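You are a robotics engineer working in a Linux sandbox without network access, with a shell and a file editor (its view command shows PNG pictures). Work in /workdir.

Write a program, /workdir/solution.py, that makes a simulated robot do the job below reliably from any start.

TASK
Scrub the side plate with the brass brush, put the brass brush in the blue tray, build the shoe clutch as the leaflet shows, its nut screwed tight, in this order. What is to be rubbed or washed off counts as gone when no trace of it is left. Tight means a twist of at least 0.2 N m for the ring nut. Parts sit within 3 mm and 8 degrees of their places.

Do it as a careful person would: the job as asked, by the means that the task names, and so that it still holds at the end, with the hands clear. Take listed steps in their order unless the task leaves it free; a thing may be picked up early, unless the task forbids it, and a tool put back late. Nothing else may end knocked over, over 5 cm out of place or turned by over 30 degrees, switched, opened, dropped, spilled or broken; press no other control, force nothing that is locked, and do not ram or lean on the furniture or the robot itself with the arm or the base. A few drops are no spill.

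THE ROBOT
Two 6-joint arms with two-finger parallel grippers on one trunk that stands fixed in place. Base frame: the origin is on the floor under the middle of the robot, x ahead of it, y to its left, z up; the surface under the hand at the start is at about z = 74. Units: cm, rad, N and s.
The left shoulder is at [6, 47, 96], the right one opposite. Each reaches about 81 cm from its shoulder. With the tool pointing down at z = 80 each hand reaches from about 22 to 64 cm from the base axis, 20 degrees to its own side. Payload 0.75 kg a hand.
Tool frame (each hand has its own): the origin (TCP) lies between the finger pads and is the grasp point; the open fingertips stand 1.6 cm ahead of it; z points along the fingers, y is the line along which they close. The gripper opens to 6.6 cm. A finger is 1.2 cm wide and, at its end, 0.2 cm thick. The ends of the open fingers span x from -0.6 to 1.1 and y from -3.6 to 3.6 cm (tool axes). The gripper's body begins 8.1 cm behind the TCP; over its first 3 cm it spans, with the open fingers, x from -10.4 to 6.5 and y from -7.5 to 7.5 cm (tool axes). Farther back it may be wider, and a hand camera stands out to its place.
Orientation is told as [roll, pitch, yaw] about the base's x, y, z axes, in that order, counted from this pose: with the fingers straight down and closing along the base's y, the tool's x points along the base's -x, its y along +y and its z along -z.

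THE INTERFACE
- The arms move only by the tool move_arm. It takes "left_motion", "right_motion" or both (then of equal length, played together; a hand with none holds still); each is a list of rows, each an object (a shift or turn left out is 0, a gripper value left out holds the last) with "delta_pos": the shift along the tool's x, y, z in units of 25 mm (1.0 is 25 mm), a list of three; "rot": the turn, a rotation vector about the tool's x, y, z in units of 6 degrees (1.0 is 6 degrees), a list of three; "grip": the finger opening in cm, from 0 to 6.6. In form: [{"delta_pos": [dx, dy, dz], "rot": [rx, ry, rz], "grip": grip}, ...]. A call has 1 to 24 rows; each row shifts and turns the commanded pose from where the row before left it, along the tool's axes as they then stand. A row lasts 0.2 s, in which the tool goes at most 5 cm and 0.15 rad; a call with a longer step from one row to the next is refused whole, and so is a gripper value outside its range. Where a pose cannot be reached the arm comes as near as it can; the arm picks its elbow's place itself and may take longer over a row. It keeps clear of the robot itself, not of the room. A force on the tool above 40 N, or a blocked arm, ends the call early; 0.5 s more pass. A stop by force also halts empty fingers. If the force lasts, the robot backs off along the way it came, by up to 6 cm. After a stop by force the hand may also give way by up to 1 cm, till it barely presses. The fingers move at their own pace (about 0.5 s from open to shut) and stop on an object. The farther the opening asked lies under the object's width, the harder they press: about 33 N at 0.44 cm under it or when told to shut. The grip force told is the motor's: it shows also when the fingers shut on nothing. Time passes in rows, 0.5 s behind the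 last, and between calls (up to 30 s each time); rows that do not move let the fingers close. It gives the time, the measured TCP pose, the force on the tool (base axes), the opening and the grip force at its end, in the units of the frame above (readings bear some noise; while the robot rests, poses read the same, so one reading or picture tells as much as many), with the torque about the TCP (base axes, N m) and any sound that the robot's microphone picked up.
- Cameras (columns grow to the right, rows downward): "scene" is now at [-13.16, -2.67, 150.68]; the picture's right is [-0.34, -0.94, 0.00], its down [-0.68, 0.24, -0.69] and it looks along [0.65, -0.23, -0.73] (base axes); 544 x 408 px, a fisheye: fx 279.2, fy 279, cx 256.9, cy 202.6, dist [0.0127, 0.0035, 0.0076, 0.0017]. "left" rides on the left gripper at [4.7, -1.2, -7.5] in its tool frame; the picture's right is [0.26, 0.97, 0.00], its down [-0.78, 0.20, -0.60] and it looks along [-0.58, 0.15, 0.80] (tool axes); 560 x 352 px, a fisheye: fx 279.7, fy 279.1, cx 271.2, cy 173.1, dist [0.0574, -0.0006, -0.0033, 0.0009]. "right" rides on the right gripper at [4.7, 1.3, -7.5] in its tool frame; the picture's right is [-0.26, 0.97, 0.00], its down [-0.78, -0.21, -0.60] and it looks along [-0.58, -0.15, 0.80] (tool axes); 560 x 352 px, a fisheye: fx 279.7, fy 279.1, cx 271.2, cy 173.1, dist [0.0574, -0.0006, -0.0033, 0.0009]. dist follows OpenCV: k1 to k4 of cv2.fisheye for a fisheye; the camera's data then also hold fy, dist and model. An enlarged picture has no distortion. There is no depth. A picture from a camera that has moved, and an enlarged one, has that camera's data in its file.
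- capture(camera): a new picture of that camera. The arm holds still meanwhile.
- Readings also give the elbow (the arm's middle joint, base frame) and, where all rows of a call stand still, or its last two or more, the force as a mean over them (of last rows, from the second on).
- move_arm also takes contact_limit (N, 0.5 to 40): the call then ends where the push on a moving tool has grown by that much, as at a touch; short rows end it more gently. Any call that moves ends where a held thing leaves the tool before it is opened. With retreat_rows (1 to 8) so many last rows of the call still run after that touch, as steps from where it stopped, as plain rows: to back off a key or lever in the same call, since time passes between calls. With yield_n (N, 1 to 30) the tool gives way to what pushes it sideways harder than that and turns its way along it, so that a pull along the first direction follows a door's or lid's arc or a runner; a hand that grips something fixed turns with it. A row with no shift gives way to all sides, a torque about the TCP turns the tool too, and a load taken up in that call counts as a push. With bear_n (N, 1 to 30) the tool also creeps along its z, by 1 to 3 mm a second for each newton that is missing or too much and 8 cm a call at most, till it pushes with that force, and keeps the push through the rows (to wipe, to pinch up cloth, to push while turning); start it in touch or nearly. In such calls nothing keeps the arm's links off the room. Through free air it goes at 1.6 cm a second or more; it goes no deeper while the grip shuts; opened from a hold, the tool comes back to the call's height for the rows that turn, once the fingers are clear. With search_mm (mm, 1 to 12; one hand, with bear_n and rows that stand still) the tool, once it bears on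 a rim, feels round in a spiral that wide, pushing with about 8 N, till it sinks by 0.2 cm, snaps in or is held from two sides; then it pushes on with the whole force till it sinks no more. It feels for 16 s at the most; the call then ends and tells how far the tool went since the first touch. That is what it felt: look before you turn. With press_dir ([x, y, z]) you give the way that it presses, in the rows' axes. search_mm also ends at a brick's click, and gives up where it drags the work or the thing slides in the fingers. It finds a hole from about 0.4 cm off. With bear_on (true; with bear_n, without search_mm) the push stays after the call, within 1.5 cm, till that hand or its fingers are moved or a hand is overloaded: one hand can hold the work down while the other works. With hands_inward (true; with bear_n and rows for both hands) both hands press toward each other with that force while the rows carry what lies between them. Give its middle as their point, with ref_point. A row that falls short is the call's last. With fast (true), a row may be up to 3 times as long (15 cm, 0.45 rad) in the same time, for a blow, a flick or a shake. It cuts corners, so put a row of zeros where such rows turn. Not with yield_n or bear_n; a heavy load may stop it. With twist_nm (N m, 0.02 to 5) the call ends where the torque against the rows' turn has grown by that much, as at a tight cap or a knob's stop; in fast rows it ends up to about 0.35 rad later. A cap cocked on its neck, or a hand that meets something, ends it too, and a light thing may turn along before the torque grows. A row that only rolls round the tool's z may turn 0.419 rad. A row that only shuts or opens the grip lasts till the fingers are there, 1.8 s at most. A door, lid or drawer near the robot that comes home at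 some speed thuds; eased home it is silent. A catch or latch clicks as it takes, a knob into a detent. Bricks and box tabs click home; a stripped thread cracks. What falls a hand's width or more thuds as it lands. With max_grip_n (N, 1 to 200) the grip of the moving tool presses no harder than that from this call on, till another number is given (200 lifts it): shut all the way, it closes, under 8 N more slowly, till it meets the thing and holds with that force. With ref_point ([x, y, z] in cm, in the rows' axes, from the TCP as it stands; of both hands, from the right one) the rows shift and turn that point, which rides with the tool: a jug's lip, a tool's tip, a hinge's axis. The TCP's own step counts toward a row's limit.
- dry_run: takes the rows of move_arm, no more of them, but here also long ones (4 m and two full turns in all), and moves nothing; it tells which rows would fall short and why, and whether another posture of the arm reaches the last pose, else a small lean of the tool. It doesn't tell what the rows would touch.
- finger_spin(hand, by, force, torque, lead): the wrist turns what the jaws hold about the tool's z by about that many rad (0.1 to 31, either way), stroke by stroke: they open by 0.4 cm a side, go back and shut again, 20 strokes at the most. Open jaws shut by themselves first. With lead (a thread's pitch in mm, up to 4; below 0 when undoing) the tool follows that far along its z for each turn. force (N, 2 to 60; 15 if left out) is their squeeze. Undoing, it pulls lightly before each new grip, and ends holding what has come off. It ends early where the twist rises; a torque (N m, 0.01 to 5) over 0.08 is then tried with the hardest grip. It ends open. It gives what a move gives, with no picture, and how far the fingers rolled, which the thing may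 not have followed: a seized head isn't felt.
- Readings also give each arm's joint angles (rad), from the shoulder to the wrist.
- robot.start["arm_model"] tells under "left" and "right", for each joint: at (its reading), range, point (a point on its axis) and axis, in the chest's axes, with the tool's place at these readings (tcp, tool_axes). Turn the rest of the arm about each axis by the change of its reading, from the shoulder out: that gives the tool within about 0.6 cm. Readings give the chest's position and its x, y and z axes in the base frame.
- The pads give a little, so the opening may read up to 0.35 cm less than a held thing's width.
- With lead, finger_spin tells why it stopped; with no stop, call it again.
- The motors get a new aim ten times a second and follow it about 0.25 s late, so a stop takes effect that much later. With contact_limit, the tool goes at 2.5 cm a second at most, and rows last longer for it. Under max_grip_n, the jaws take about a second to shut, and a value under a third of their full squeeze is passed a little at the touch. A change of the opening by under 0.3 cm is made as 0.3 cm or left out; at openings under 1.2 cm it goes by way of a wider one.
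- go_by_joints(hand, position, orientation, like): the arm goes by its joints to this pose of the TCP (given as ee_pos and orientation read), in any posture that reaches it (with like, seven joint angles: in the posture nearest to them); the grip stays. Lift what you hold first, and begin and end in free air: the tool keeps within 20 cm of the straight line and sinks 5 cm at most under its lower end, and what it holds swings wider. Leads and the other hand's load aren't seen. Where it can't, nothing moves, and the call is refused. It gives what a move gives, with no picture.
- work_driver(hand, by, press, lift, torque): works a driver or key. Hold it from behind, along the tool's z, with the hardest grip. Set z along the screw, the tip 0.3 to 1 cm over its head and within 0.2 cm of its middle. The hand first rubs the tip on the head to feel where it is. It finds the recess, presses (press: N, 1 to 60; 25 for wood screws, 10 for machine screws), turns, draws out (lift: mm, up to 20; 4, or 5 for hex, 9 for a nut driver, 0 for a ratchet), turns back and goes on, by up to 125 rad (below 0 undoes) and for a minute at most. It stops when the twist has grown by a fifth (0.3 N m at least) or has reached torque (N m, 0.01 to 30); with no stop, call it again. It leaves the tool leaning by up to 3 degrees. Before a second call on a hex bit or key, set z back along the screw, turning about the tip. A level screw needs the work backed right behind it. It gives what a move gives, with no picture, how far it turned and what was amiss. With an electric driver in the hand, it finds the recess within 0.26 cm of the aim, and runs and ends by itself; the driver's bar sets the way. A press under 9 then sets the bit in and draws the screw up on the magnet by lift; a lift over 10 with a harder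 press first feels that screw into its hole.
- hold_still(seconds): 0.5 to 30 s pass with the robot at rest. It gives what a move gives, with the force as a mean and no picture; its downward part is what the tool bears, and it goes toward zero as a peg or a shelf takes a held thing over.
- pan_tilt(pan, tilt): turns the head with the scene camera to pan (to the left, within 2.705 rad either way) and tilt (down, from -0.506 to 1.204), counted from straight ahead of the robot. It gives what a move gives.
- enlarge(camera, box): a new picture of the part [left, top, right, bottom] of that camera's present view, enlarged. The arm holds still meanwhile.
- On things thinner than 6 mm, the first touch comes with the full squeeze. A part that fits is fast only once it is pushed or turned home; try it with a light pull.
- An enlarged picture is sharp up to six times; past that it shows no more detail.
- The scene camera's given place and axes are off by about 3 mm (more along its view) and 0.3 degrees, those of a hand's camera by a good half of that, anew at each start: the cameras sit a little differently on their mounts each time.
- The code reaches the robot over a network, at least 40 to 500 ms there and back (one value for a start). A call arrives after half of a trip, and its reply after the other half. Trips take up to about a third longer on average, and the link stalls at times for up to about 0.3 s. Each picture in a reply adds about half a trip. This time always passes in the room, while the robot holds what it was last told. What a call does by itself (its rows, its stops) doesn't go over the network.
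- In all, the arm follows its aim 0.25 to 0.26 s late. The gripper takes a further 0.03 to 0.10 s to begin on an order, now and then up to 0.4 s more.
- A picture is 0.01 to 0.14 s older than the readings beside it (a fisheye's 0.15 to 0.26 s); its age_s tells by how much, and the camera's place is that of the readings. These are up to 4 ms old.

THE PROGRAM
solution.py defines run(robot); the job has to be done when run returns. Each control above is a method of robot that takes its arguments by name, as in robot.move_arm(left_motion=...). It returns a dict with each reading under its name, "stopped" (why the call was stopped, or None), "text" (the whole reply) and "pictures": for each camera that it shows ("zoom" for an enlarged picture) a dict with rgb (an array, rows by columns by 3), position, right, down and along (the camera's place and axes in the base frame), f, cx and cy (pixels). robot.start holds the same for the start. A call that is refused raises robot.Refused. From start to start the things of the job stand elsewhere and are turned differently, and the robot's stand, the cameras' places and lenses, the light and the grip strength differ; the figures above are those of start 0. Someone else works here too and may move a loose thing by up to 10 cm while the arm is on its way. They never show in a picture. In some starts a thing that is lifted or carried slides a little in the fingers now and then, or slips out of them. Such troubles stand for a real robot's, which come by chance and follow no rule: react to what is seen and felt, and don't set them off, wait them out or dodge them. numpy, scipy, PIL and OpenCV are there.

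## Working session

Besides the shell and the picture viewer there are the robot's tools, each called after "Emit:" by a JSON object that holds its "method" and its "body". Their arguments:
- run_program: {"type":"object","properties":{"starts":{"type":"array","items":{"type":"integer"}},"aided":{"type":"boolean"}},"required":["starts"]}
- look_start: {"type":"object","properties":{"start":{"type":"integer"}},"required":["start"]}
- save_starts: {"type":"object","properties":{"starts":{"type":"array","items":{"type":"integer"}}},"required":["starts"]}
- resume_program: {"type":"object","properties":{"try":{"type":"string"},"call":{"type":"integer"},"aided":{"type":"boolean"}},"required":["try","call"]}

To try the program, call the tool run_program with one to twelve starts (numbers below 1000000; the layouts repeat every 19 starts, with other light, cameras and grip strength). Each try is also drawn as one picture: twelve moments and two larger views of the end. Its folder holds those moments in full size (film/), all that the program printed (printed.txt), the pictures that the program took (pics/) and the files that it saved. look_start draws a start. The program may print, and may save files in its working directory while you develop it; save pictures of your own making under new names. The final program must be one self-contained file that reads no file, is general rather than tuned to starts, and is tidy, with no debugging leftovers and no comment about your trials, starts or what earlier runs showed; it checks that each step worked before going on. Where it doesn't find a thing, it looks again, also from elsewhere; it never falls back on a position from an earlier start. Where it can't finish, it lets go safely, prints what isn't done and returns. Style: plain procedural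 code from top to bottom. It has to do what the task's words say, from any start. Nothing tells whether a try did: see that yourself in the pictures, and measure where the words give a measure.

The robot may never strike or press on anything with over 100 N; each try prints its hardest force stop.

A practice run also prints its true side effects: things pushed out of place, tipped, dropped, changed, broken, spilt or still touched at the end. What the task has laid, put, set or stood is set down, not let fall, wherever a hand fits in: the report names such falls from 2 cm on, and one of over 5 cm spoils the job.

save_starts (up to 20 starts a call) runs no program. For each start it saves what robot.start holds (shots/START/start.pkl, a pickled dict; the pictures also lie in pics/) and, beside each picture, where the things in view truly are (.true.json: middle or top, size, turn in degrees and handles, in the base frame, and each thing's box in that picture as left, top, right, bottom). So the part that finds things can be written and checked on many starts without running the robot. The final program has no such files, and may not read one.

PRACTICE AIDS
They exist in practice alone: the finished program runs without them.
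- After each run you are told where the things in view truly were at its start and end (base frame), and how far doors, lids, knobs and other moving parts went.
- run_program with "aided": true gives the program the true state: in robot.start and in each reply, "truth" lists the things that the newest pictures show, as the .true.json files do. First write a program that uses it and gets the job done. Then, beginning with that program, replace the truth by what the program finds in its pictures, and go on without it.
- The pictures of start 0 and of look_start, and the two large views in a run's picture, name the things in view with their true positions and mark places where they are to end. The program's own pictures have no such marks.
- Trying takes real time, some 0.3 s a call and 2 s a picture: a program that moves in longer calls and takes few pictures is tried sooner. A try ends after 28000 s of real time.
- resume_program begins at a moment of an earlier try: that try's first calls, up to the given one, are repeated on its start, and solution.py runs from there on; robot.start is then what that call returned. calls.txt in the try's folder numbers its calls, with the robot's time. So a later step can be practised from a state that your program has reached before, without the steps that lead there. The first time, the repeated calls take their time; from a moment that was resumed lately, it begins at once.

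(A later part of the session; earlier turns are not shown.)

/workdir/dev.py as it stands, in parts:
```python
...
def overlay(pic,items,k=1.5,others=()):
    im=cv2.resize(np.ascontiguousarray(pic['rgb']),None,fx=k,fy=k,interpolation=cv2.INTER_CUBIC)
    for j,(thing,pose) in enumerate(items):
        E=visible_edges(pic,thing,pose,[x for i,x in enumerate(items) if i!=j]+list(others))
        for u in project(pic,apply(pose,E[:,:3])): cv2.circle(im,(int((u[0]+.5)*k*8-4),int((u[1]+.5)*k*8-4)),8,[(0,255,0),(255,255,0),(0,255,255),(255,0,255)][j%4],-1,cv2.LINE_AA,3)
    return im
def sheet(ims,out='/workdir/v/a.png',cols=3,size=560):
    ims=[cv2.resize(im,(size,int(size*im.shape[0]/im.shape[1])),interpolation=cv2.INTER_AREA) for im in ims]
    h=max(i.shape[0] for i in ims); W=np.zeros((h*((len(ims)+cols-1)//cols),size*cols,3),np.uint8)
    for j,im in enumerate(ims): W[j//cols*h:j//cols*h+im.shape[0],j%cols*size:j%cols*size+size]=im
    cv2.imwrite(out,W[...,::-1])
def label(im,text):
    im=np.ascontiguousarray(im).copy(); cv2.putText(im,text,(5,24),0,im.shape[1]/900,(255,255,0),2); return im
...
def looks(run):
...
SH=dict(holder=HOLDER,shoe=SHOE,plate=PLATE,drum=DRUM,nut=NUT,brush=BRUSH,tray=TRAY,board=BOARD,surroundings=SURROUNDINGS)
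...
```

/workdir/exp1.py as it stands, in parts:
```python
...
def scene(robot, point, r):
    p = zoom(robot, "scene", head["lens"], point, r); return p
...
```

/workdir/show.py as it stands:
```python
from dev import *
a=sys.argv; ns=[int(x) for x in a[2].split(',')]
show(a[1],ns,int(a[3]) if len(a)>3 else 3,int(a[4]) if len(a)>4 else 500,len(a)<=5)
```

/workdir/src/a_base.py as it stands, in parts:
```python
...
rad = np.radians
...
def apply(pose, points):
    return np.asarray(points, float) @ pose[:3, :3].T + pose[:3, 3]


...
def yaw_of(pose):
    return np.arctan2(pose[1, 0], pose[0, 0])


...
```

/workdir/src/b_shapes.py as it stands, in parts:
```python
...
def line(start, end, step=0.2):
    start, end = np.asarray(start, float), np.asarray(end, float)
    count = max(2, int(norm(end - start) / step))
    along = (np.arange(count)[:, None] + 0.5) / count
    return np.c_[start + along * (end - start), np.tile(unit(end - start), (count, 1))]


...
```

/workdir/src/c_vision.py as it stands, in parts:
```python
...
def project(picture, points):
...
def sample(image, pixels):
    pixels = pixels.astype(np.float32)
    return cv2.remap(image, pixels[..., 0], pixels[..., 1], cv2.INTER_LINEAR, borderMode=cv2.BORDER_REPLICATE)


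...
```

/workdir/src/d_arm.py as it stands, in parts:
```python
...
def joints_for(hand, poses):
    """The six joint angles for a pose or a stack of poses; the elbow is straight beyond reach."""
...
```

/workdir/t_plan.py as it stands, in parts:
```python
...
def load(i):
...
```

```bash
cd /workdir && grep "^\[29 41\]" runs/008_start7/log.txt | head -1 | cut -c1-900;  grep "^\[3[12] " runs/008_start7/log.txt | grep '!' | cut -c1-700; cat > t.py <<'E'
from dev import *
L=looks('008_start7')
for n in (22,26,28):
    a=L[n]['state']['arms']['right']; print(n,joints_for('right',a['read']),joints_for('right',a['sent']),a['lag'],a['way'])
E
python3 t.py; grep -v "joints allow" runs/008_start5/log.txt | grep -v "  hand \| park " | cut -c1-190 | sed -n 4,125p
```

```text
[29 41]   ! move_arm stopped in row 2 (right hand): the force on the tool passed its limit at 40 N (the readings are from after the stop); the commanded pose is now the measured one right joints allow a turn about the tool's z of: [2.094, -3.84] | stops so far: 1, the hardest at 40 N | stopped in row 2 (right hand): the force on the tool passed its limit at 40 N (the readings are from after the stop); the commanded pose is now the measured one
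[31 44]   ! move_arm None right joints allow a turn about the tool's z of: [2.094, -3.84] | stops so far: 1, the hardest at 40 N
[32 46]   ! move_arm None right joints allow a turn about the tool's z of: [2.094, -3.84] | stops so far: 1, the hardest at 40 N
22 [ 0.8   1.04  0.57 -0.33  1.25  0.84] [ 0.8   0.99  0.6  -0.33  1.22  0.85] [ 0.    0.05 -0.03  0.01  0.02 -0.01] [ 1. -1.  1. -1. -1.  1.]
26 [ 0.82  1.04  0.63 -0.39  1.18  0.88] [ 0.82  1.03  0.65 -0.4   1.17  0.89] [ 0.    0.01 -0.02  0.02  0.01 -0.01] [ 1.  1.  1. -1. -1.  1.]
28 [ 0.81  1.05  0.6  -0.4   1.2   0.88] [ 0.81  1.03  0.62 -0.42  1.18  0.89] [ 0.    0.02 -0.02  0.01  0.02 -0.01] [-1.  1. -1. -1.  1.  1.]
[13 7]    -> survey {'board': ([42.9, -2.2, 75.2], 0), 'holder': ([48.4, -2.3, 79.2], 0), 'tray': ([48.2, 19.9, 76.1], 0), 'plate': ([32.9, 12.3, 76.7], 0), 'brush': ([32.5, -4.2, 77.0], 3),
[13 7] plan_move nut 2.5
[13 7]    -> plan_move left merit 0.90 p31>p33 to [44.87  8.32 75.2 ] yaw -90 goal False cpu3.2
[13 7] take left nut
[14 18]   move l 16 to [52.8  11.31 81.26] by [ 24.82 -32.44 -16.97] err [-0.42 -0.42 -1.08] dq -15* 25* -8 24* 4 -25* F [ 2. -2.  5.] w4.32 
[15 18]     fit nut q0.68 d [-0.45  0.56 -0.24] r [-0.5 -0.9  0. ] 3
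[16 20]   move l 2 to [53.48 11.72 79.27] by [ 1.1   0.83 -1.15] err [ 0.06  0.32 -0.03] dq 6* -1 -1 -14 7 14 F [ 2. -2.  4.] w4.32 
[17 20]     fit nut q0.70 d [-0.01  0.06  0.03] r [-0.1 -0.2  0. ] 1
[18 21]   move l 2 to [54.62 11.6  77.4 ] by [ 1.08 -0.44 -1.81] err [ 0.27 -0.28  0.37] dq 1 -0 -11* -7 -1 2 F [-10.   9.   5.] w4.32 
[19 22]   move l 1 to [54.62 11.6  77.4 ] by [-0.27  0.28 -0.37] err [-0.15  0.19 -0.2 ] dq -2* -1 10* 21 -1* -25 F [ 2. -1.  3.] w4.32 
[21 25]   move l 2 to [54.3  11.58 79.19] by [0. 0. 2.] err [-0.25  0.27 -0.23] dq -0 -3* 14 6* -1 -2* F [11. -9. -8.] w2.68 
[22 25]     fit nut q0.66 d [-0.42 -0.09 -0.05] r [ 0.6 -0.  -0.9] 1
[22 25]    -> take w 2.68 of 2.81 in hand d [-0.42 -0.09 -0.05] r [ 0.6 -0.  -0.9] cpu0.5
[22 25] put_down left
[23 30]   move l 18 to [45.06  8.96 79.6 ] by [-8.99 -2.89  0.64] err [ 0.17  0.47 -0.32] dq 8* 4* 1 9 2* -6 F [-4.  3.  4.] w2.68 
[24 30]     fit nut q0.66 d [0.01 0.   0.02] r [-0. -0.  0.] 1
[25 32]   move l 1 to [45.05  8.97 78.32] by [-0.18 -0.46 -0.96] err [ 0.29 -0.42  0.46] dq -4* -1 -14* 0 -0 1 F [-10.   7.   4.] w2.68 
[26 33]   move l 5 to [45.05  8.97 76.82] by [-0.29  0.42 -1.96] err [ 0.11 -0.11  0.68] dq 1* -15 6* -9 -2 -5 F [-2.  2. 11.] w2.68 
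[26 33] let_go left
[28 36]   move l 3 to [45.46 10.78 80.96] by [0.26 1.92 3.42] err [-0.13  0.12  0.15] dq 1 -6* 5 3* 5* -8* F [12. -8. -7.] w4.08 
[28 36] plan_move nut 2.5
[28 36]    -> plan_move right merit 1.38 p33>p33 to [48.36 -2.25 84.  ] yaw -140 goal True cpu2.5
[29 43]   move l 17 to [28. 44. 98.] by [-17.33  33.1   16.89] err [-0.24  0.11  0.07] dq 8 -23 15 -5 -10 1 F [ 8. -2.  1.] w4.08 
[29 43] take right nut
[30 48]   move r 19 to [42.73  6.52 81.14] by [ 14.86  50.41 -16.96] err [-0.48  0.01 -1.38] dq 12* 27* -10 -25* 12 15* F [-1. -1.  4.] w4.32 
[31 48]     fit nut q0.69 d [-0.16 -0.71 -0.25] r [ 0.1  0.9 -0. ] 3
[32 50]   move r 2 to [43.58  6.61 79.23] by [ 1.33  0.08 -0.78] err [0.62 0.19 0.63] dq -9* 2 -22* 16* 5 -19* F [ -7. -12.   5.] w4.32 
[33 50]     fit nut q0.65 d [-0.05  0.17  0.11] r [ 0.1  0.1 -0. ] 1
[34 51]   move r 2 to [44.42  7.56 77.37] by [ 0.22  0.76 -2.37] err [-0.24  0.05  0.2 ] dq 7* -6 4 -15* 7* 14* F [ -9. -15.   5.] w4.32 
[35 52]   move r 1 to [44.42  7.56 77.37] by [ 0.24 -0.05 -0.2 ] err [-0.09  0.23  0.02] dq 1* 1 1 6* -10* -3* F [ -8. -10.   5.] w4.28 
[37 55]   move r 2 to [44.42  7.77 79.35] by [0. 0. 2.] err [-0.03 -0.39 -0.62] dq -4 6* 4* 10 7* -7 F [12. 20. -8.] w2.68 
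[38 55]     fit nut q0.61 d [ 0.17  0.01 -0.11] r [ 0.1  0.6 -0.1] 1
[38 55]    -> take w 2.68 of 2.81 in hand d [ 0.17  0.01 -0.1 ] r [ 0.1  0.6 -0.1] cpu0.5
[38 55] range [-12. 126.]
[38 55] approach_holder right
[39 61]   move r 20 to [49.13 -4.69 90.16] by [  4.74 -12.07  11.43] err [ 0.03  0.13 -0.57] dq 2* 1* 16 -0 -21* 5 F [-19. -12.  -1.] w2.68 
[40 61]     fit nut q0.71 d [-0.03 -0.02  0.1 ] r [-0.2 -0.1  0.3] 1
[40 61]     fit holder q0.79 d [-0.59 -0.27 -0.43] r [-3.4  2.2 -3. ] 3
[41 62]   move r 2 to [48.46 -2.47 88.43] by [-1.01  2.39 -1.51] err [-0.02  0.12  0.43] dq 5 5 -28* -11* 17* 11* F [-19. -14.  -0.] w2.68 
[42 62]     fit nut q0.73 d [-0.01  0.01  0.03] r [-0.1 -0.1  0.2] 1
[42 62]     fit holder q0.80 d [ 0.16 -0.09  0.01] r [-0.2 -0.4 -0.3] 1
[43 64]   move r 1 to [48.47 -2.49 87.59] by [ 0.12 -0.19 -1.25] err [ 0.21 -0.11  0.11] dq -5* -1* 1* 6* -3* -6* F [25. 19. -2.] w2.68 
[44 64]     fit nut q0.74 d [ 0.02  0.   -0.05] r [ 0.3  0.1 -0.5] 1
[44 64]     fit holder q0.81 d [-0.08  0.04 -0.01] r [0.2 0.2 0. ] 1
[44 64]     misfit z10.15 [ 0.3  -0.14  0.16] r [ 0.4 -0.7  0.1]
[45 65]   move r 1 to [48.46 -2.44 87.57] by [-0.27  0.16 -0.16] err [-0.05 -0.02  0.02] dq -0* -0* 0* 1 2* 0* F [-19. -14.  -2.] w2.68 
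[46 65]     fit nut q0.75 d [-0.02 -0.01  0.03] r [-0.1 -0.1  0.2] 1
[46 65]     fit holder q0.82 d [-0.03  0.05  0.04] r [-0.1  0.   0.2] 1
[46 65]     misfit z10.15 [-0.03 -0.05 -0.04] r [ 0.   0.4 -0.2]
[47 66]   move r 1 to [48.46 -2.47 87.58] by [0.02 0.05 0.04] err [ 0.07 -0.08 -0.1 ] dq -0 2 -2 -6* 1 1* F [-20. -14.  -1.] w2.68 
[48 66]     fit nut q0.73 d [ 0.02 -0.01 -0.03] r [ 0.4  0.2 -0.5] 1
[48 66]     fit holder q0.82 d [ 0.07 -0.04  0.03] r [-0.  -0.1 -0.1] 1
[48 66]     misfit z10.15 [ 0.05 -0.07 -0.12] r [-0.2 -0.7  0.3]
[49 68]   move r 1 to [48.46 -2.45 87.57] by [-0.03  0.07  0.12] err [-0.13  0.11 -0.03] dq 1* -4 12 7* -8 -1* F [-21. -15.  -1.] w2.68 
[50 68]     fit nut q0.76 d [ 0.    0.01 -0.  ] r [-0.3 -0.1  0.4] 1
[50 68]     fit holder q0.80 d [-0.03  0.02 -0.01] r [ 0.   0.2 -0.1] 1
[50 68]     misfit z10.15 [-0.15  0.1  -0.02] r [ 0.2  0.5 -0.2]
[51 69]   move r 1 to [48.46 -2.44 87.57] by [ 0.13 -0.09  0.02] err [0.12 0.02 0.09] dq -0 18 -39 -4* 22 7* F [-20. -14.  -0.] w2.68 
[52 69]     fit nut q0.72 d [-0.01 -0.01  0.02] r [ 0.1  0.1 -0.2] 1
[52 69]     fit holder q0.82 d [ 0.05 -0.    0.04] r [-0.  -0.2  0. ] 1
[52 69]     misfit z10.15 [0.09 0.04 0.04] r [-0.1 -0.1  0.3]
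[53 71]   move r 1 to [48.46 -2.46 87.58] by [-0.09 -0.04 -0.04] err [-0.02 -0.05  0.04] dq -1 -16* 32* 4* -19* -13 F [22. 17. -3.] w2.68 
[54 71]     fit nut q0.74 d [-0.01  0.    0.02] r [-0.1 -0.2  0.2] 1
[54 71]     fit holder q0.82 d [-0.04 -0.01 -0.  ] r [0.2 0.1 0.1] 1
[54 71]     misfit z10.15 [0.01 0.01 0.03] r [ 0.3 -0.1 -0.2]
[55 72]   move r 2 to [48.47 -2.47 87.04] by [-0.   -0.   -0.58] err [0.09 0.03 0.38] dq 1* -4* -7* -5* 3* 4 F [2. 1. 3.] w2.68 
[56 72]     fit nut q0.72 d [ 0.02  0.   -0.03] r [ 0.1  0.2 -0.1] 1
[56 72]     fit holder q0.82 d [-0.01  0.01 -0.03] r [-0.1 -0.  -0. ] 1
[56 72]     misfit z9.60 [ 0.13 -0.02  0.43] r [ 0.  -0.6 -0. ]
[57 74]   move r 3 to [48.46 -2.45 86.63] by [-0.11  0.02 -0.83] err [-0.03  0.02  0.21] dq 0 -10 13* 1* -7* -0 F [2. 2. 4.] w2.68 
[58 74]     fit nut q0.72 d [ 0.02  0.   -0.03] r [-0.1  0.4  0.1] 1
[58 74]     fit holder q0.82 d [-0.01 -0.01 -0.02] r [ 0.  -0.  -0.1] 1
[58 74]     misfit z9.20 [0.   0.01 0.25] r [-0.3 -0.1 -0.2]
[59 76]   move r 4 to [48.36 -2.45 86.61] by [-0.09 -0.04 -0.25] err [-0.09  0.17  0.07] dq 3 -6* 12 5* -17 8* F [23. 21. -8.] w2.68 
[60 76]     fit nut q0.73 d [-0.02 -0.01  0.01] r [-0.1 -0.7  0.2] 1
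[60 76]     fit holder q0.79 d [-0.13  0.29  0.06] r [1.4 0.5 0.3] 1
[60 76]     misfit z9.20 [0.01 0.06 0.01] r [-0.3 -0.3 -1.1]
[60 76] torque [0.12, 0.37, 0.12]
[61 78]   move r 4 to [48.25 -2.43 86.37] by [-0.09 -0.04 -0.25] err [0.07 0.08 0.32] dq -2 -9 12 15 -20 -3 F [20. 20. -7.] w2.68 
[62 78]     fit nut q0.73 d [-0.01  0.01 -0.  ] r [ 0.   0.3 -0.1] 1
[62 78]     fit holder q0.77 d [0.06 0.2  0.1 ] r [ 1.2 -0.2 -0.3] 1
[62 78]     misfit z8.95 [0.03 0.04 0.23] r [-0.4  0.  -0.1]
[62 78] torque [0.05, 0.29, 0.08]
[63 80]   move r 4 to [48.18 -2.37 86.34] by [-0.11  0.02 -0.25] err [ 0.18 -0.11  0.48] dq -5 -12* 10* 5 -14* 4 F [-4. -6. -2.] w2.68 
[64 80]     fit nut q0.71 d [-0.02  0.    0.06] r [ 0.6 -0.4 -0.9] 1
[64 80]     fit holder q0.77 d [0.31 0.02 0.21] r [ 1.  -1.3 -0.4] 1
[64 80]     misfit z8.93 [0.05 0.02 0.24] r [-0.5  0.2  0.4]
[64 80] torque [0.43, -0.02, 0.03]
[65 82]   move r 4 to [48.11 -2.3  86.37] by [-0.11  0.07 -0.25] err [ 0.21 -0.08  0.49] dq -4 -13 11 -5 -13 5 F [ -5. -10.   0.] w2.68 
[66 82]     fit nut q0.76 d [-0.01 -0.    0.05] r [ 0.3 -0.3 -0.4] 1
[66 82]     fit holder q0.81 d [0.34 0.01 0.22] r [ 0.7 -1.3 -0.2] 1
[66 82]     misfit z8.92 [ 0.04 -0.01  0.25] r [-0.4  0.5  0.4]
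[66 82] torque [0.39, -0.12, 0.16]
[67 84]   move r 4 to [48.09 -2.18 86.4 ] by [-0.06  0.12 -0.25] err [ 0.07 -0.09  0.34] dq -2 -8 5 1* 0 -4 F [-13. -20.   2.] w2.68 
[68 84]     fit nut q0.83 d [-0.04 -0.02  0.06] r [-0.  -0.8  0. ] 1
[68 84]     fit holder q0.84 d [ 0.16 -0.09  0.11] r [-0.1 -1.3 -0.8] 1
[68 84]     misfit z8.92 [ 0.09 -0.06  0.2 ] r [-0.1  0.5  0.8]
[68 84] torque [0.15, -0.18, 0.15]
[69 84] truth [('ring nut', [48.1, -2.2, 85.0], 109.0, 0)]
[71 90]   move r 18 to [48.52 -2.53 86.73] by [ 0.49 -0.46  0.15] err [ 0.07 -0.1   0.18] dq -2* -8 9 -1* -5 4* F [-18. -12.   0.] w4.40 
[72 90]     fit holder q0.19 d [-0.68 -0.31 -0.61] r [-0.4 -0.1 -1.8] 1
[72 90] FAILED exp_nut the holder is not where it was seen
[72 90] let_go right 1.0
[74 93]   move r 3 to [49.51 -4.29 90.42] by [ 0.83 -1.63  3.48] err [-0.01  0.1  -0.08] dq 1 12* -21 -1 13 7* F [ 7.  6. -6.] w5.40 
[75 94]   move r 4 to [50.23 -5.58 95.89] by [ 0.73 -1.39  5.56] err [-0.02  0.04  0.03] dq 2 -0* -2 -5 1 7 F [-20. -13.  -5.] w5.40 
[76 99]   move r 16 to [ 28. -44.  98.] by [-22.21 -38.46   2.07] err [-0.33  0.08 -0.08] dq -4 -26* 22* 12 -17* -11 F [6. 2. 3.] w5.40 
[76 99] survey
[87 99]    -> survey {'board': ([42.9, -2.2, 75.2], 0), 'holder': ([48.2, -2.4, 79.2], 0), 'tray': ([48.1, 19.9, 76.1], 0), 'plate': ([32.9, 12.3, 76.7], 0), 'brush': ([32.4, -4.2, 77.0], 3)
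[87 99] OK clear_view
[87 99] plan_move shoe 1 3.0
[87 99]    -> plan_move right merit 0.97 p47>p47 to [48.2  -2.41 79.1 ] yaw 120 goal True cpu0.3
[87 99] take right shoe 1
[88 108]   move r 14 to [ 35.53 -15.58  80.57] by [  7.86  28.34 -17.35] err [ 0.28  0.63 -0.03] dq 3* 16* -20* -13 7 7 F [-3. -6.  4.] w4.08 
[89 108]     fit shoe q0.88 d [0.06 1.34 0.08] r [2.9 1.4 3. ] 3
[90 110]   move r 2 to [ 37.31 -14.03  79.04] by [ 1.5   0.91 -1.41] err [-0.1  -0.   -0.03] dq 5* 1 0 9 6 -3 F [-5. -5.  5.] w4.08 
[91 110]     fit shoe q0.89 d [ 0.    0.03 -0.08] r [-0.1  0.4  0.5] 1
[92 111]   move r 2 to [ 38.8  -13.36  77.55] by [ 1.59  0.68 -1.54] err [-0.02 -0.1  -0.07] dq -3 0 6 -21 -0 20 F [-4. -6.  5.] w4.08 
[94 113]   move r 2 to [ 38.86 -13.31  79.52] by [0. 0. 2.] err [-0.03 -0.2   0.05] dq -0 -4* 3* 15* 1 -14* F [  5.   8. -11.] w2.64 
[95 113]     fit shoe q0.90 d [-0.11  0.01 -0.12] r [ 0.6 -0.3 -2.7] 1
[95 113]    -> take w 2.64 of 2.6 in hand d [-0.09  0.01 -0.11] r [ 0.6 -0.3 -2.7] cpu0.3
[95 113] approach_holder right
[96 119]   move r 19 to [43.24 -7.79 86.84] by [4.41 5.72 7.28] err [-0.21  0.13 -0.39] dq 4 8* -1 1 1 -8 F [1. 1. 3.] w2.60 
```

```bash
cd /workdir && python3 -c "
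import json
t=json.load(open('shots/3/pics/'+[f for f in __import__('os').listdir('shots/3/pics') if 'scene.true' in f][0]))
print([x for x in (t if isinstance(t,list) else t.get('things',t)) if 'plate' in str(x)[:60] or 'brush' in str(x)[:60]])"; cat > t.py <<'E'
from dev import *
L=looks('008_start3'); ims=[]
def rect(r):
    P=[p for n,p,q in r['fits'] if n=='plate'][-1]
    g=np.linspace(-5.2,5.2,208); X,Y=np.meshgrid(g,-g); pts=np.dstack([X,Y,0*X+.2])
    return sample(r['pic']['rgb'],project(r['pic'],apply(P,pts)))
for n in (23,37,52,67,82,102):
    im=rect(L[n]).astype(np.float32); im=cv2.GaussianBlur(im,(0,0),1.5); c=np.log(im[...,0]/im[...,2])
    print(n,np.round(np.degrees(yaw_of([p for nm,p,q in L[n]['fits'] if nm=='plate'][-1]))))
    for r in (2.6,4.2):
        print('   ',r,' '.join(f"{c[int(104-20*r*np.sin(rad(a))),int(104+20*r*np.cos(rad(a)))]*100:3.0f}" for a in range(10,360,20)))
    ims.append(label(cv2.resize(cv2.applyColorMap(np.clip((c+.02)*800,0,255).astype(np.uint8),cv2.COLORMAP_TURBO)[...,::-1],(500,500)),str(n)))
sheet(ims,cols=3,size=400)
E
python3 t.py; grep -v "joints allow" runs/008_start5/log.txt | grep  "misfit\|FAIL\|survey\|STOP" | cut -c1-190 | tail -n 22
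```

```text
[{'name': 'brass brush', 'centre': [37.3, 6.0, 76.8], 'size': [17.0, 1.6, 3.2], 'yaw': -90.0, 'tilt': 0, 'foot_top_z': [75.2, 78.4], 'box': [179, 127, 232, 141]}, {'name': 'side plate', 'centre': [38.0, 22.6, 76.7], 'size': [9.6, 9.5, 0.2], 'yaw': -90.0, 'tilt': 0, 'foot_top_z': [76.6, 76.8], 'box': [141, 128, 169, 155]}, {'name': 'drive plate on its holder', 'centre': [53.3, 8.0, 80.1], 'size': [14.0, 14.0, 9.8], 'yaw': -90.0, 'tilt': 0, 'foot_top_z': [75.2, 85.0], 'box': [174, 79, 220, 119]}]
23 31.0
    2.6 157 142 154 102  35  33  35  33  33  33  32  30  33  31  44 125 119 157
    4.2  38  36  34  36  36  31  34  32  36  31  30  34  29  25  59  73 145  38
37 31.0
    2.6  35  34  34  38 149 163 136  20  22  21  20  17  22  22  25  32  36  36
    4.2  38  35  35  28 149 174  22  26  29  26  21  22  28  33  36  36  36  35
52 31.0
    2.6  18  16  16  17  17  17  18 150 126 186  18  17  20  21  25  24  24  20
    4.2  23  20  18  21  17  16  29 106 185  24  21  22  27  32  35  26  25  21
67 31.0
    2.6  18  17  12  15  15  15  16  17  21  21  20  16  21  63 138 152 169  18
    4.2  22  20  16  21  18  16  26  25  27  25  21  21  24  32  87 121  27  17
82 34.0
    2.6  17  17  11  14  14  13  18  16  19  14  14  16  22  20  22  17  18  16
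    4.2  20  20  17  20  46  70  27  26  29  24  20  21  27  27  37  24  20  18
102 29.0
    2.6  14  14  11  13  13  13  16  15  16  13  14  14  19  19  20  15  15  13
    4.2  18  15  14  17  15  12  24  21  54  20  18  19  24  29  32  19  16  14
[62 78]     misfit z8.95 [0.03 0.04 0.23] r [-0.4  0.  -0.1]
[64 80]     misfit z8.93 [0.05 0.02 0.24] r [-0.5  0.2  0.4]
[66 82]     misfit z8.92 [ 0.04 -0.01  0.25] r [-0.4  0.5  0.4]
[68 84]     misfit z8.92 [ 0.09 -0.06  0.2 ] r [-0.1  0.5  0.8]
[72 90] FAILED exp_nut the holder is not where it was seen
[76 99] survey
[87 99]    -> survey {'board': ([42.9, -2.2, 75.2], 0), 'holder': ([48.2, -2.4, 79.2], 0), 'tray': ([48.1, 19.9, 76.1], 0), 'plate': ([32.9, 12.3, 76.7], 0), 'brush': ([32.4, -4.2, 77.0], 3)
[101 123]     misfit z5.90 [-0.42  0.34  0.4 ] [-0.39  0.33  0.39] r [ 0.1 -0.3  0.4]
[103 124]     misfit z5.90 [-0.54  0.44  0.11] [-0.47  0.41  0.09] r [ 0.2 -0.5  1.1]
[105 126]     misfit z5.90 [-0.58  0.5   0.09] [-0.5   0.47  0.08] r [ 0.  -0.3  1.3]
[107 127]     misfit z5.90 [-0.56  0.5   0.07] [-0.56  0.49  0.06] r [0.1 0.2 0. ]
[109 129]     misfit z5.90 [-0.62  0.36 -0.03] [-0.53  0.33 -0.01] r [-0.2  0.   1.3]
[111 130]     misfit z5.90 [-0.52  0.3  -0.03] [-0.5   0.29 -0.03] r [ 0.  -0.1  0.4]
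[113 132]     misfit z4.90 [-0.61  0.69  0.91] [-0.49  0.64  0.86] r [ 0.3 -1.1  1.8]
[115 134]     misfit z4.90 [-0.65  0.76  0.89] [-0.52  0.71  0.83] r [ 0.4 -1.3  2. ]
[117 136]     misfit z5.90 [-0.65  0.5  -0.16] [-0.57  0.46 -0.14] r [-0.3 -0.3  1.3]
[119 137]     misfit z5.90 [-0.63  0.42 -0.15] [-0.57  0.4  -0.14] r [-0.3 -0.   0.9]
[121 138]     misfit z5.90 [-0.63  0.4  -0.13] [-0.61  0.39 -0.11] r [-0.   0.7  0.3]
[123 140] slip_over FAILED the holder is not where it was seen
[123 140] FAILED fit_shoe the holder is not where it was seen
[127 147] survey
[138 147]    -> survey {'board': ([42.9, -2.2, 75.2], 0), 'holder': ([49.5, -2.6, 79.2], 0), 'tray': ([48.3, 19.9, 76.1], 0), 'plate': ([33.1, 12.3, 76.7], 0), 'brush': ([32.6, -4.2, 77.0], 
```

View /workdir/v/a.png

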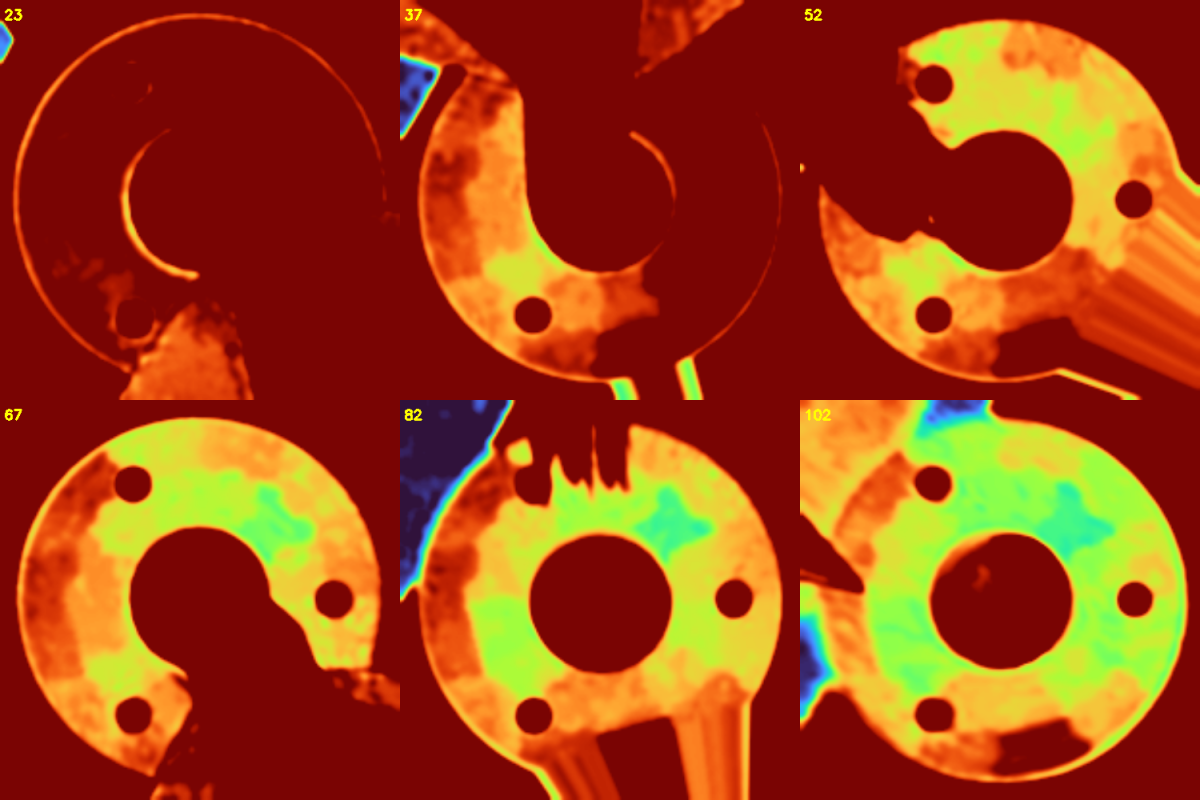

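```bash
cd /workdir && ls runs/008_start3/pics | tail -30 | tr '\n' ' '; ls runs/008_start3/film; cat runs/008_start3/printed.txt | head; grep -v "joints allow" runs/008_start0/log.txt | grep -v "  hand \| park " | cut -c1-200 | sed -n '/plan_move plate/,$p' | grep -v "fit holder\|fit plate" ; python3 show.py 008_start3 102,104 2 700
```

```text
112_zoom.json 112_zoom.png 113_zoom.json 113_zoom.png 114_zoom.json 114_zoom.png 115_zoom.json 115_zoom.png 116_zoom.json 116_zoom.png 117_zoom.json 117_zoom.png 120_zoom.json 120_zoom.png 122_zoom.json 122_zoom.png 133_zoom.json 133_zoom.png 134_zoom.json 134_zoom.png 135_zoom.json 135_zoom.png 136_zoom.json 136_zoom.png 137_zoom.json 137_zoom.png 138_zoom.json 138_zoom.png 139_zoom.json 139_zoom.png 00_0s.png
01_7s.png
02_19s.png
03_31s.png
04_45s.png
05_59s.png
06_70s.png
07_82s.png
08_95s.png
09_110s.png
10_130s.png
11_140s.png
[136 128] plan_move plate 6.0
[136 128]    -> plan_move left merit 0.91 p41>p41 to [53.25  3.05 80.45] yaw -0 goal True cpu4.6
[136 128] take left plate
[137 137]   move l 12 to [32.58 18.43 81.25] by [  4.6 -25.6 -17.3] err [-0.02 -0.1  -0.54] dq -6* 22* -7* 13 5* -11 F [-4.  8.  4.] w4.56 
[139 139]   move l 2 to [32.43 18.48 79.68] by [-0.12  0.15 -2.71] err [ 0.1  -0.07 -0.03] dq 0* 3 -3* 6 0 5* F [ 0. -2.  4.] w4.56 
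[141 140]   move l 2 to [33.63 19.17 77.95] by [ 1.09  0.75 -1.75] err [ 0.02 -0.05  0.07] dq 0 -2 -1* -2 -0 -8* F [-4.  6.  5.] w4.56 
[143 143]   move l 2 to [33.63 19.11 79.98] by [0. 0. 2.] err [0.06 0.1  0.16] dq 4 -6* 2* -4* -1* 7* F [  4.  -8. -10.] w2.92 
[144 143]    -> take w 2.92 of 3.0 in hand d [-0.19  0.02 -0.22] r [-0.5  0.4 -0.6] cpu0.3
[144 143] approach_holder left
[145 147]   move l 13 to [49.67  5.54 88.54] by [ 15.98 -13.67   8.41] err [-0.32 -0.09 -0.7 ] dq -5 10* 3 -1* 1* -3* F [-3.  4.  2.] w2.92 
[147 148]   move l 2 to [52.12  6.31 86.94] by [ 1.58  0.1  -0.25] err [0.11 0.09 0.09] dq 4 -2 -0* -6* -2 5* F [-10.  12.   1.] w2.92 
[149 149]   move l 1 to [52.12  6.31 86.44] by [ 0.02 -0.15 -0.25] err [-0.01 -0.2   0.11] dq -2* 0 -2 2* -4 -1* F [-6.  7.  2.] w2.92 
[150 149]     misfit z10.30 [ 0.1  -0.13  0.14] [ 0.1  -0.12  0.12] [ 0.09 -0.12  0.16] r [-0.4  0.  -0.1]
[151 151]   move l 3 to [52.11  6.31 83.04] by [-0.1   0.12 -3.52] err [-0.08  0.02 -0.06] dq -1 -1 3* 2 -0 -1 F [ 0. -1.  3.] w2.92 
[152 151]     misfit z6.90 [-0.07 -0.09  0.05] [-0.07 -0.08  0.07] [-0.08 -0.08  0.04] r [ 0.3  0.1 -0.1]
[152 151] slip_over left 5.6 0.55
[153 152]   move l 1 to [52.11  6.31 82.04] by [ 0.07  0.09 -1.07] err [-0.02 -0.08  0.04] dq -0* -0 -2 -5 -1 12 F [ 1. -2.  4.] w2.92 
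[154 152]     misfit z5.90 [-0.09 -0.16  0.06] [-0.07 -0.12  0.15] [-0.11 -0.12  0.13] r [ 0.1  0.8 -0.4]
[155 153]   move l 1 to [52.1   6.3  82.04] by [ 0.05  0.12 -0.14] err [0.12 0.02 0.02] dq 1* 3 -6 1 5 -5 F [ 2. -0.  4.] w2.92 
[156 153]     misfit z5.90 [ 0.19  0.09 -0.05] [ 0.17  0.06 -0.12] [ 0.21  0.06 -0.1 ] r [-0.2 -0.7  0.4]
[157 155]   move l 1 to [52.11  6.31 82.04] by [-0.16 -0.06  0.11] err [-0.02  0.19 -0.21] dq 0* 2* 3* 6* 3* -8* F [ 1. -1. -9.] w2.92 
[158 155]     misfit z5.90 [-0.03  0.22 -0.28] [-0.06  0.16 -0.29] [ 0.01  0.16 -0.33] r [ 0.4 -0.3  0.7]
[159 156]   move l 1 to [52.12  6.32 82.04] by [ 0.07 -0.16  0.28] err [-0.11 -0.16  0.08] dq -3 -2 1 1 -2* 4 F [ 2. -5. -9.] w2.92 
[160 156]     misfit z5.90 [-0.18 -0.18  0.  ] [-0.14 -0.12  0.01] [-0.21 -0.12 -0.  ] r [ 0.1  0.  -0.7]
[161 157]   move l 1 to [52.12  6.31 82.04] by [ 0.14  0.13 -0.01] err [-0.01  0.13 -0.01] dq 2 -1* 0 -8 4* -7* F [-9. 11.  2.] w2.92 
[162 157]     misfit z5.90 [0.03 0.08 0.08] [0.02 0.06 0.07] [0.05 0.06 0.11] r [-0.3  0.1  0.3]
[163 158]   move l 1 to [52.1   6.31 82.04] by [-0.02 -0.07 -0.07] err [0.12 0.03 0.15] dq 1* -2 -0 6* -1 8* F [-9. 12.  3.] w2.92 
[164 158]     misfit z5.90 [0.15 0.08 0.14] [0.16 0.09 0.13] [0.14 0.09 0.1 ] r [ 0.3 -0.3 -0.1]
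[164 158] sink left
[165 160]   move l 3 to [52.11  6.31 81.19] by [-0.15 -0.09 -0.98] err [-0.03  0.01 -0.12] dq -1 1 3* 7 -3* -11* F [ 2. -3.  4.] w2.92 
[166 160]     misfit z5.05 [-0.02  0.03 -0.04] [-0.03  0.01 -0.05] [-0.01  0.01 -0.03] r [-0.1  0.   0.2]
[166 160] let_go left 0.7
[168 163]   move l 3 to [49.82  6.47 84.19] by [-2.31 -0.01  3.13] err [-0.03 -0.13  0.12] dq -1 -2* 1 -0* -4* -6 F [ 10. -13.  -6.] w3.64 
[168 163] check_seat left plate
[169 163] check_seat FAILED the holder is not where it was seen
[169 163] FAILED fit_plate the holder is not where it was seen
[169 163] let_go left 1.0
[171 165]   move l 3 to [47.45  6.38 87.44] by [-2.31  0.    3.13] err [-0.    0.05  0.21] dq 1 -6 3 1 -1 1* F [  9. -12.  -6.] w4.62 
[172 167]   move l 4 to [45.46  6.43 92.9 ] by [-1.98  0.01  5.25] err [ 0.01 -0.05  0.21] dq -1 -3 -0* 3 -1 -4 F [ 3. -1. -8.] w4.62 
[173 170]   move l 13 to [28. 44. 98.] by [-17.47  37.62   4.89] err [-0.05 -0.07  0.36] dq 2* -26 7* -6 -11 -0 F [ 9. -2.  0.] w4.62 
[173 170] survey
[180 170]    -> survey {'board': ([47.6, 3.0, 75.2], 0), 'holder': ([53.3, 3.0, 79.2], 0), 'tray': ([53.1, 25.4, 76.1], 0), 'brush': ([30.2, -2.0, 76.1], 4), 'drum': ([57.7, -22.5, 78.1], 0), 'nut': (
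[180 170] OK clear_view
```

View /workdir/v/a.png

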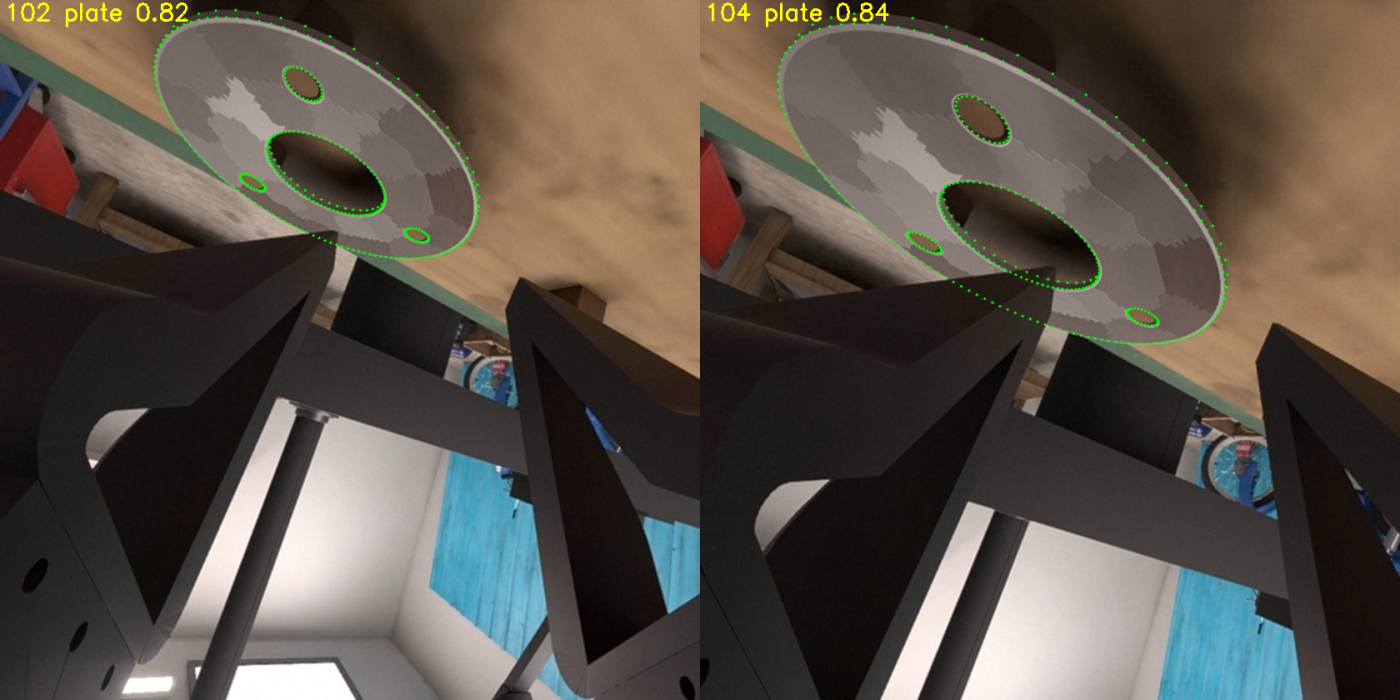

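```bash
cd /workdir && python3 - <<'E'
import json,glob
for i in (0,3,6,15):
    t=json.load(open(glob.glob(f'shots/{i}/pics/*scene.true.json')[0])); t=t if isinstance(t,list) else t['things']
    print(i,[(x['name'],x['centre'],x['size'],x['yaw']) for x in t if not any(k in x['name'] for k in ('shoe','nut','side plate','brush','drum','holder'))])
for i in (2,11,12,9):
    t=json.load(open(glob.glob(f'shots/{i}/pics/*scene.true.json')[0])); t=t if isinstance(t,list) else t['things']
    print(i,[(x['name'],x['centre'],x['yaw'],x['tilt']) for x in t if 'brush' in x['name']])
E
grep "^\[169" runs/008_start0/log.txt | cut -c1-200; python3 - <<'E'
import sys; sys.path.insert(0,'/workdir')
from dev import *
A=looks('008_start0'); B=looks('008_start5'); C=looks('008_start7')
def one(r): return label(overlay(r['pic'],[(SH[nm],p) for nm,p,q in r['fits']][-1:]),str(r['n']))
sheet([one(A[169]),one(B[58]),one(B[72]),one(C[23]),one(C[66]),one(C[22])],cols=3,size=500)
E
```

```text
[169 163]     fit holder q0.35 d [-0.    0.03  0.25] r [-0.  -1.4 -0.3] 1
[169 163] check_seat FAILED the holder is not where it was seen
[169 163] FAILED fit_plate the holder is not where it was seen
[169 163] let_go left 1.0Traceback (most recent call last):
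  File "<stdin>", line 4, in <module>
KeyError: 'centre'
```

View /workdir/v/a.png

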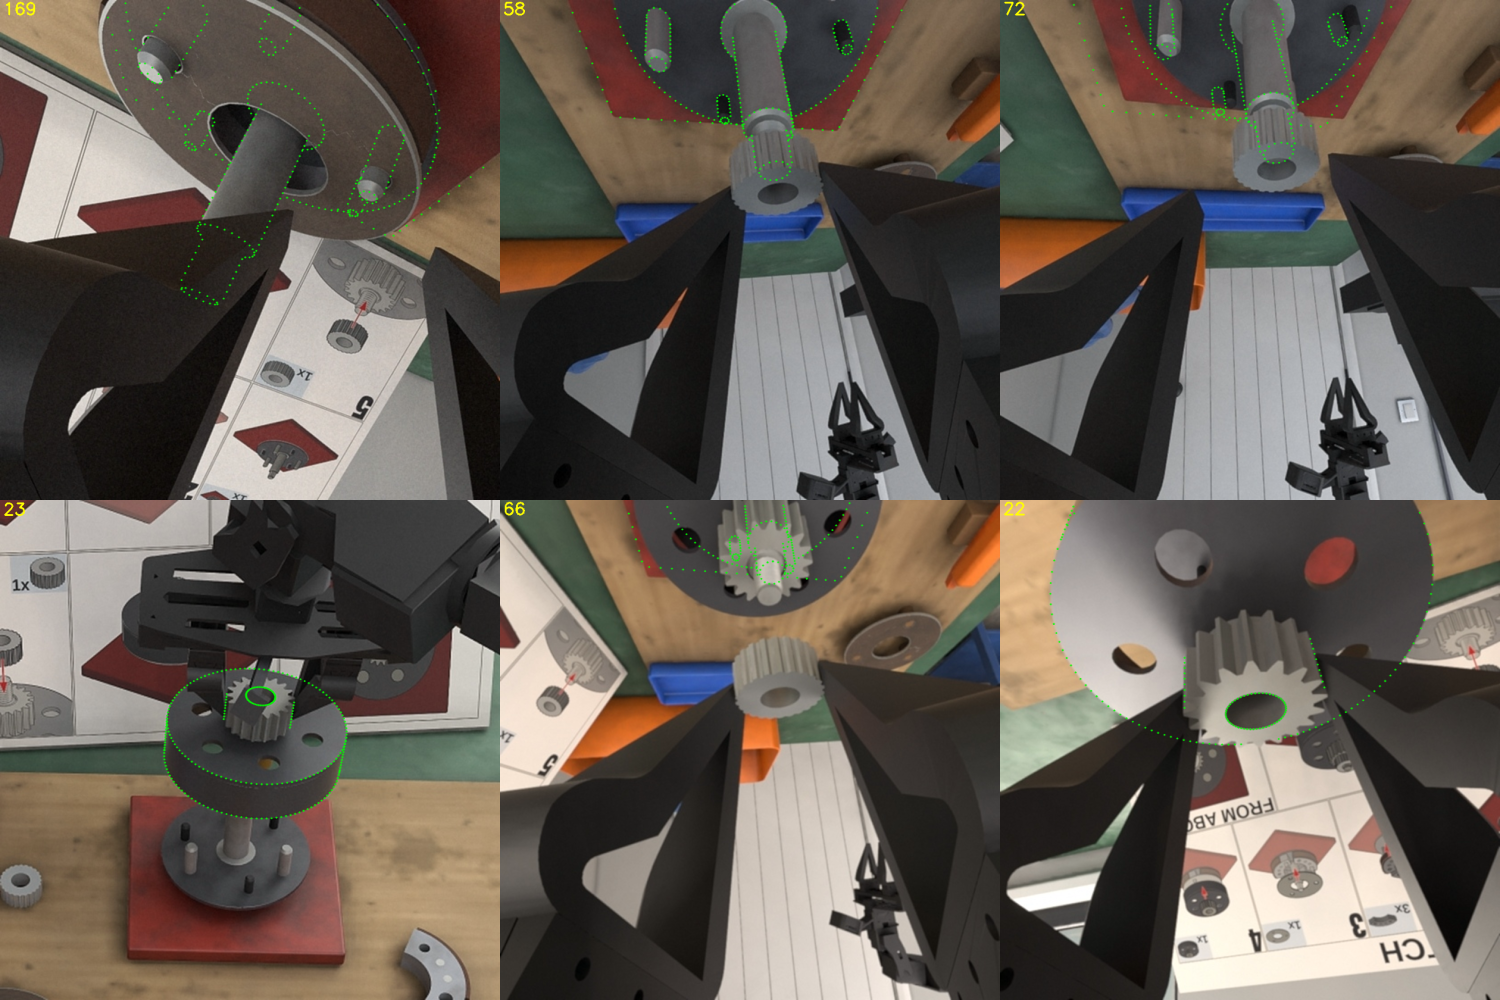

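```bash
cd /workdir && python3 - <<'E'
import json,glob
for i in (0,3,6,15):
    t=json.load(open(glob.glob(f'shots/{i}/pics/*scene.true.json')[0])); t=t if isinstance(t,list) else t['things']
    print(i,[{k:v for k,v in x.items() if k in('name','centre','size','yaw','top')} for x in t if not any(k in x['name'] for k in ('shoe','nut','side plate','brush','drum','holder'))])
for i in (2,11,12,9):
    t=json.load(open(glob.glob(f'shots/{i}/pics/*scene.true.json')[0])); t=t if isinstance(t,list) else t['things']
    print(i,[(x['name'],x.get('centre'),x.get('yaw'),x.get('tilt')) for x in t if 'brush' in x['name']])
import pickle; s=pickle.load(open('shots/0/start.pkl','rb')); print([j['range'] for j in s['arm_model']['left']['joints']] if 'joints' in s['arm_model']['left'] else s['arm_model']['left'])
E
cat t_plan.py | head -40
```

```text
0 [{'name': 'tin', 'top': [53.1, 25.2, 75.6], 'size': [6.2, 19.9], 'yaw': -90.0}, {'name': 'blue tray', 'centre': [53.1, 25.2, 76.1], 'size': [6.8, 20.5, 1.8], 'yaw': -90.0}]
3 [{'name': 'tin', 'top': [53.1, 30.2, 75.6], 'size': [6.2, 19.9], 'yaw': -90.0}, {'name': 'blue tray', 'centre': [53.1, 30.2, 76.1], 'size': [6.8, 20.5, 1.8], 'yaw': -90.0}]
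6 [{'name': 'tin', 'top': [58.1, 15.2, 75.6], 'size': [6.2, 19.9], 'yaw': -90.0}, {'name': 'blue tray', 'centre': [58.1, 15.2, 76.1], 'size': [6.8, 20.5, 1.8], 'yaw': -90.0}]
15 [{'name': 'tin', 'top': [58.1, 35.2, 75.6], 'size': [6.2, 19.9], 'yaw': -90.0}, {'name': 'blue tray', 'centre': [58.1, 35.2, 76.1], 'size': [6.8, 20.5, 1.8], 'yaw': -90.0}]
2 [('brass brush', [29.9, -2.7, 75.5], -60.0, 101)]
11 [('brass brush', [35.9, 2.5, 76.0], 19.0, 90)]
12 [('brass brush', [39.0, -2.5, 76.0], -106.0, 90)]
9 [('brass brush', [62.8, -8.7, 76.3], -88.0, 6)]
{'at': [0.69569, 0.07505, 0.0, 1.54706, 0.00052, 1.53484, 0.69167], 'range': [[-3.05433, 3.05433], [-1.81514, 1.22173], [0.0, 0.0], [0.03491, 3.10669], [-3.05433, 3.05433], [-1.8326, 2.19911], [-3.05433, 3.05433]], 'point': [[6.0, 47.0, -4.81], [6.0, 47.0, 0.0], [6.0, 47.0, 0.0], [12.28, 41.75, 29.47], [27.62, 28.95, 28.44], [35.28, 22.55, 27.93], [35.15, 22.65, 17.46]], 'axis': [[0.0, 0.0, -1.0], [0.6409, 0.7676, 0.0], [0.0, 0.0, 0.0], [0.6409, 0.7676, 0.0], [-0.7666, 0.6401, 0.0513], [0.6409, 0.7676, -0.0005], [0.0121, -0.0094, 0.9999]], 'slides': [False, False, False, False, False, False, False], 'tcp': [35.05, 22.74, 7.96], 'tool_axes': [[-0.9999, 0.0032, 0.0113], [0.0033, 1.0, 0.0093], [-0.0113, 0.0094, -0.9999]]}
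from dev import *
import dev,json,os
def load(i):
    world.clear(); built.clear()
    s=pickle.load(open(f'shots/{i}/start.pkl','rb'))
    class R: start=s
    wake_arms(R)
    T=json.load(open(f'shots/{i}/pics/000_scene.true.json'))['things']
    f=sorted(glob.glob(f'runs/00[67]_start{i}/log.pkl'))[-1]; pics=[e.get('pic',e) for e in pickle.load(open(f,'rb'))]
    def z(robot,camera,lens,point,radius):
        if radius>40: return pics[1]
        return min(pics[1:],key=lambda p:np.abs(project(p,point)-272).max() if p is not pics[1] else 272-radius*p['f']/100*.8)
    head['lens']=pics[0]; dev.zoom=z; survey(None)
def desc(name,p):
    m,h,g,to,fin=p; T=to@g['pose']; P=pose_of(name)@g['pose']
    pit=lambda T:f"{np.degrees(np.arccos(-T[2,2])):.0f}{'f' if T[2,0]>.1 else ''}"
    return f"{h[0]} {m:.2f} p{pit(P)}>{pit(T)}"+('' if fin else f" via({to[0,3]:.0f},{to[1,3]:.0f})")
def sim(name,goals,grasps,rise,hands=HANDS):
    out=[]
    for k in range(3):
        try: p=plan_move(name,goals,grasps,rise,hands)
        except Failed as e: out.append('FAIL'); break
        out.append(desc(name,p)); world[name]=(world[name][0],p[3])
        if p[4]: break
    else: out.append('LOOP')
    return name+': '+', '.join(out)
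if __name__=='__main__':
  for i in [int(a) for a in sys.argv[1:]]:
    load(i); H=pose_of('holder'); t0=time.time(); out=[]; world.pop('brush')
    for k,n in enumerate(SHOES):
        out.append(sim(n,[H@frame(3.9*UP,rot_z(rad(120*k)))],GRASPS['shoe'],3.0)); world[n]=(SHOE,H@frame(DISC_TOP*UP,rot_z(rad(120*k))))
    out.append(sim('plate',[H@frame(5.3*UP,rot_z(rad(120*k))) for k in range(3)],GRASPS['plate'],6.0))
    out.append(sim('drum',[H@frame(3.4*UP,rot_z(rad(a))) for a in range(0,360,10)],GRASPS['drum'],7.5))
    out.append(sim('nut',[H@posed_at(NUT,8.8*UP,rot_z(rad(a))@w) for a in range(0,360,10) for w in (UPRIGHT,OVERTURNED)],GRASPS['nut'],2.5))
    print(i,f'{time.time()-t0:.0f}s',' | '.join(out))
```

```bash
cd /workdir && cat > t.py <<'E'
from dev import *
import json
ims=[]
for i in (0,3,5,6,15,12,1,18):
    f=sorted(glob.glob(f'runs/00[67]_start{i}/log.pkl'))[-1]; pics=[e.get('pic',e) for e in pickle.load(open(f,'rb'))]
    T=json.load(open(f'shots/{i}/pics/000_scene.true.json'))['things']; t=[x for x in T if x['name']=='blue tray'][0]['centre']
    B=np.array([t[0]-5.3,t[1]-22.2,75.2]); p=pics[0]; im=cv2.resize(np.ascontiguousarray(p['rgb']),None,fx=4,fy=4,interpolation=cv2.INTER_CUBIC)
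    for z,c in ((-1.2,(0,255,0)),(13,(255,255,0))):
        for a,b in (((0,27.5,z),(20,27.5,z)),((0,27.5,z),(0,45,z))):
            for u in project(p,B+line(a,b,1.0)[:,:3]): cv2.circle(im,(int(u[0]*4+2),int(u[1]*4+2)),2,c,-1)
    u,v=(project(p,B+[8,32,5])*4).astype(int); ims.append(label(im[max(v-200,0):v+200,max(u-200,0):u+200],str(i)))
sheet(ims,cols=4,size=380)
E
python3 t.py
```

```text
(no output)
```

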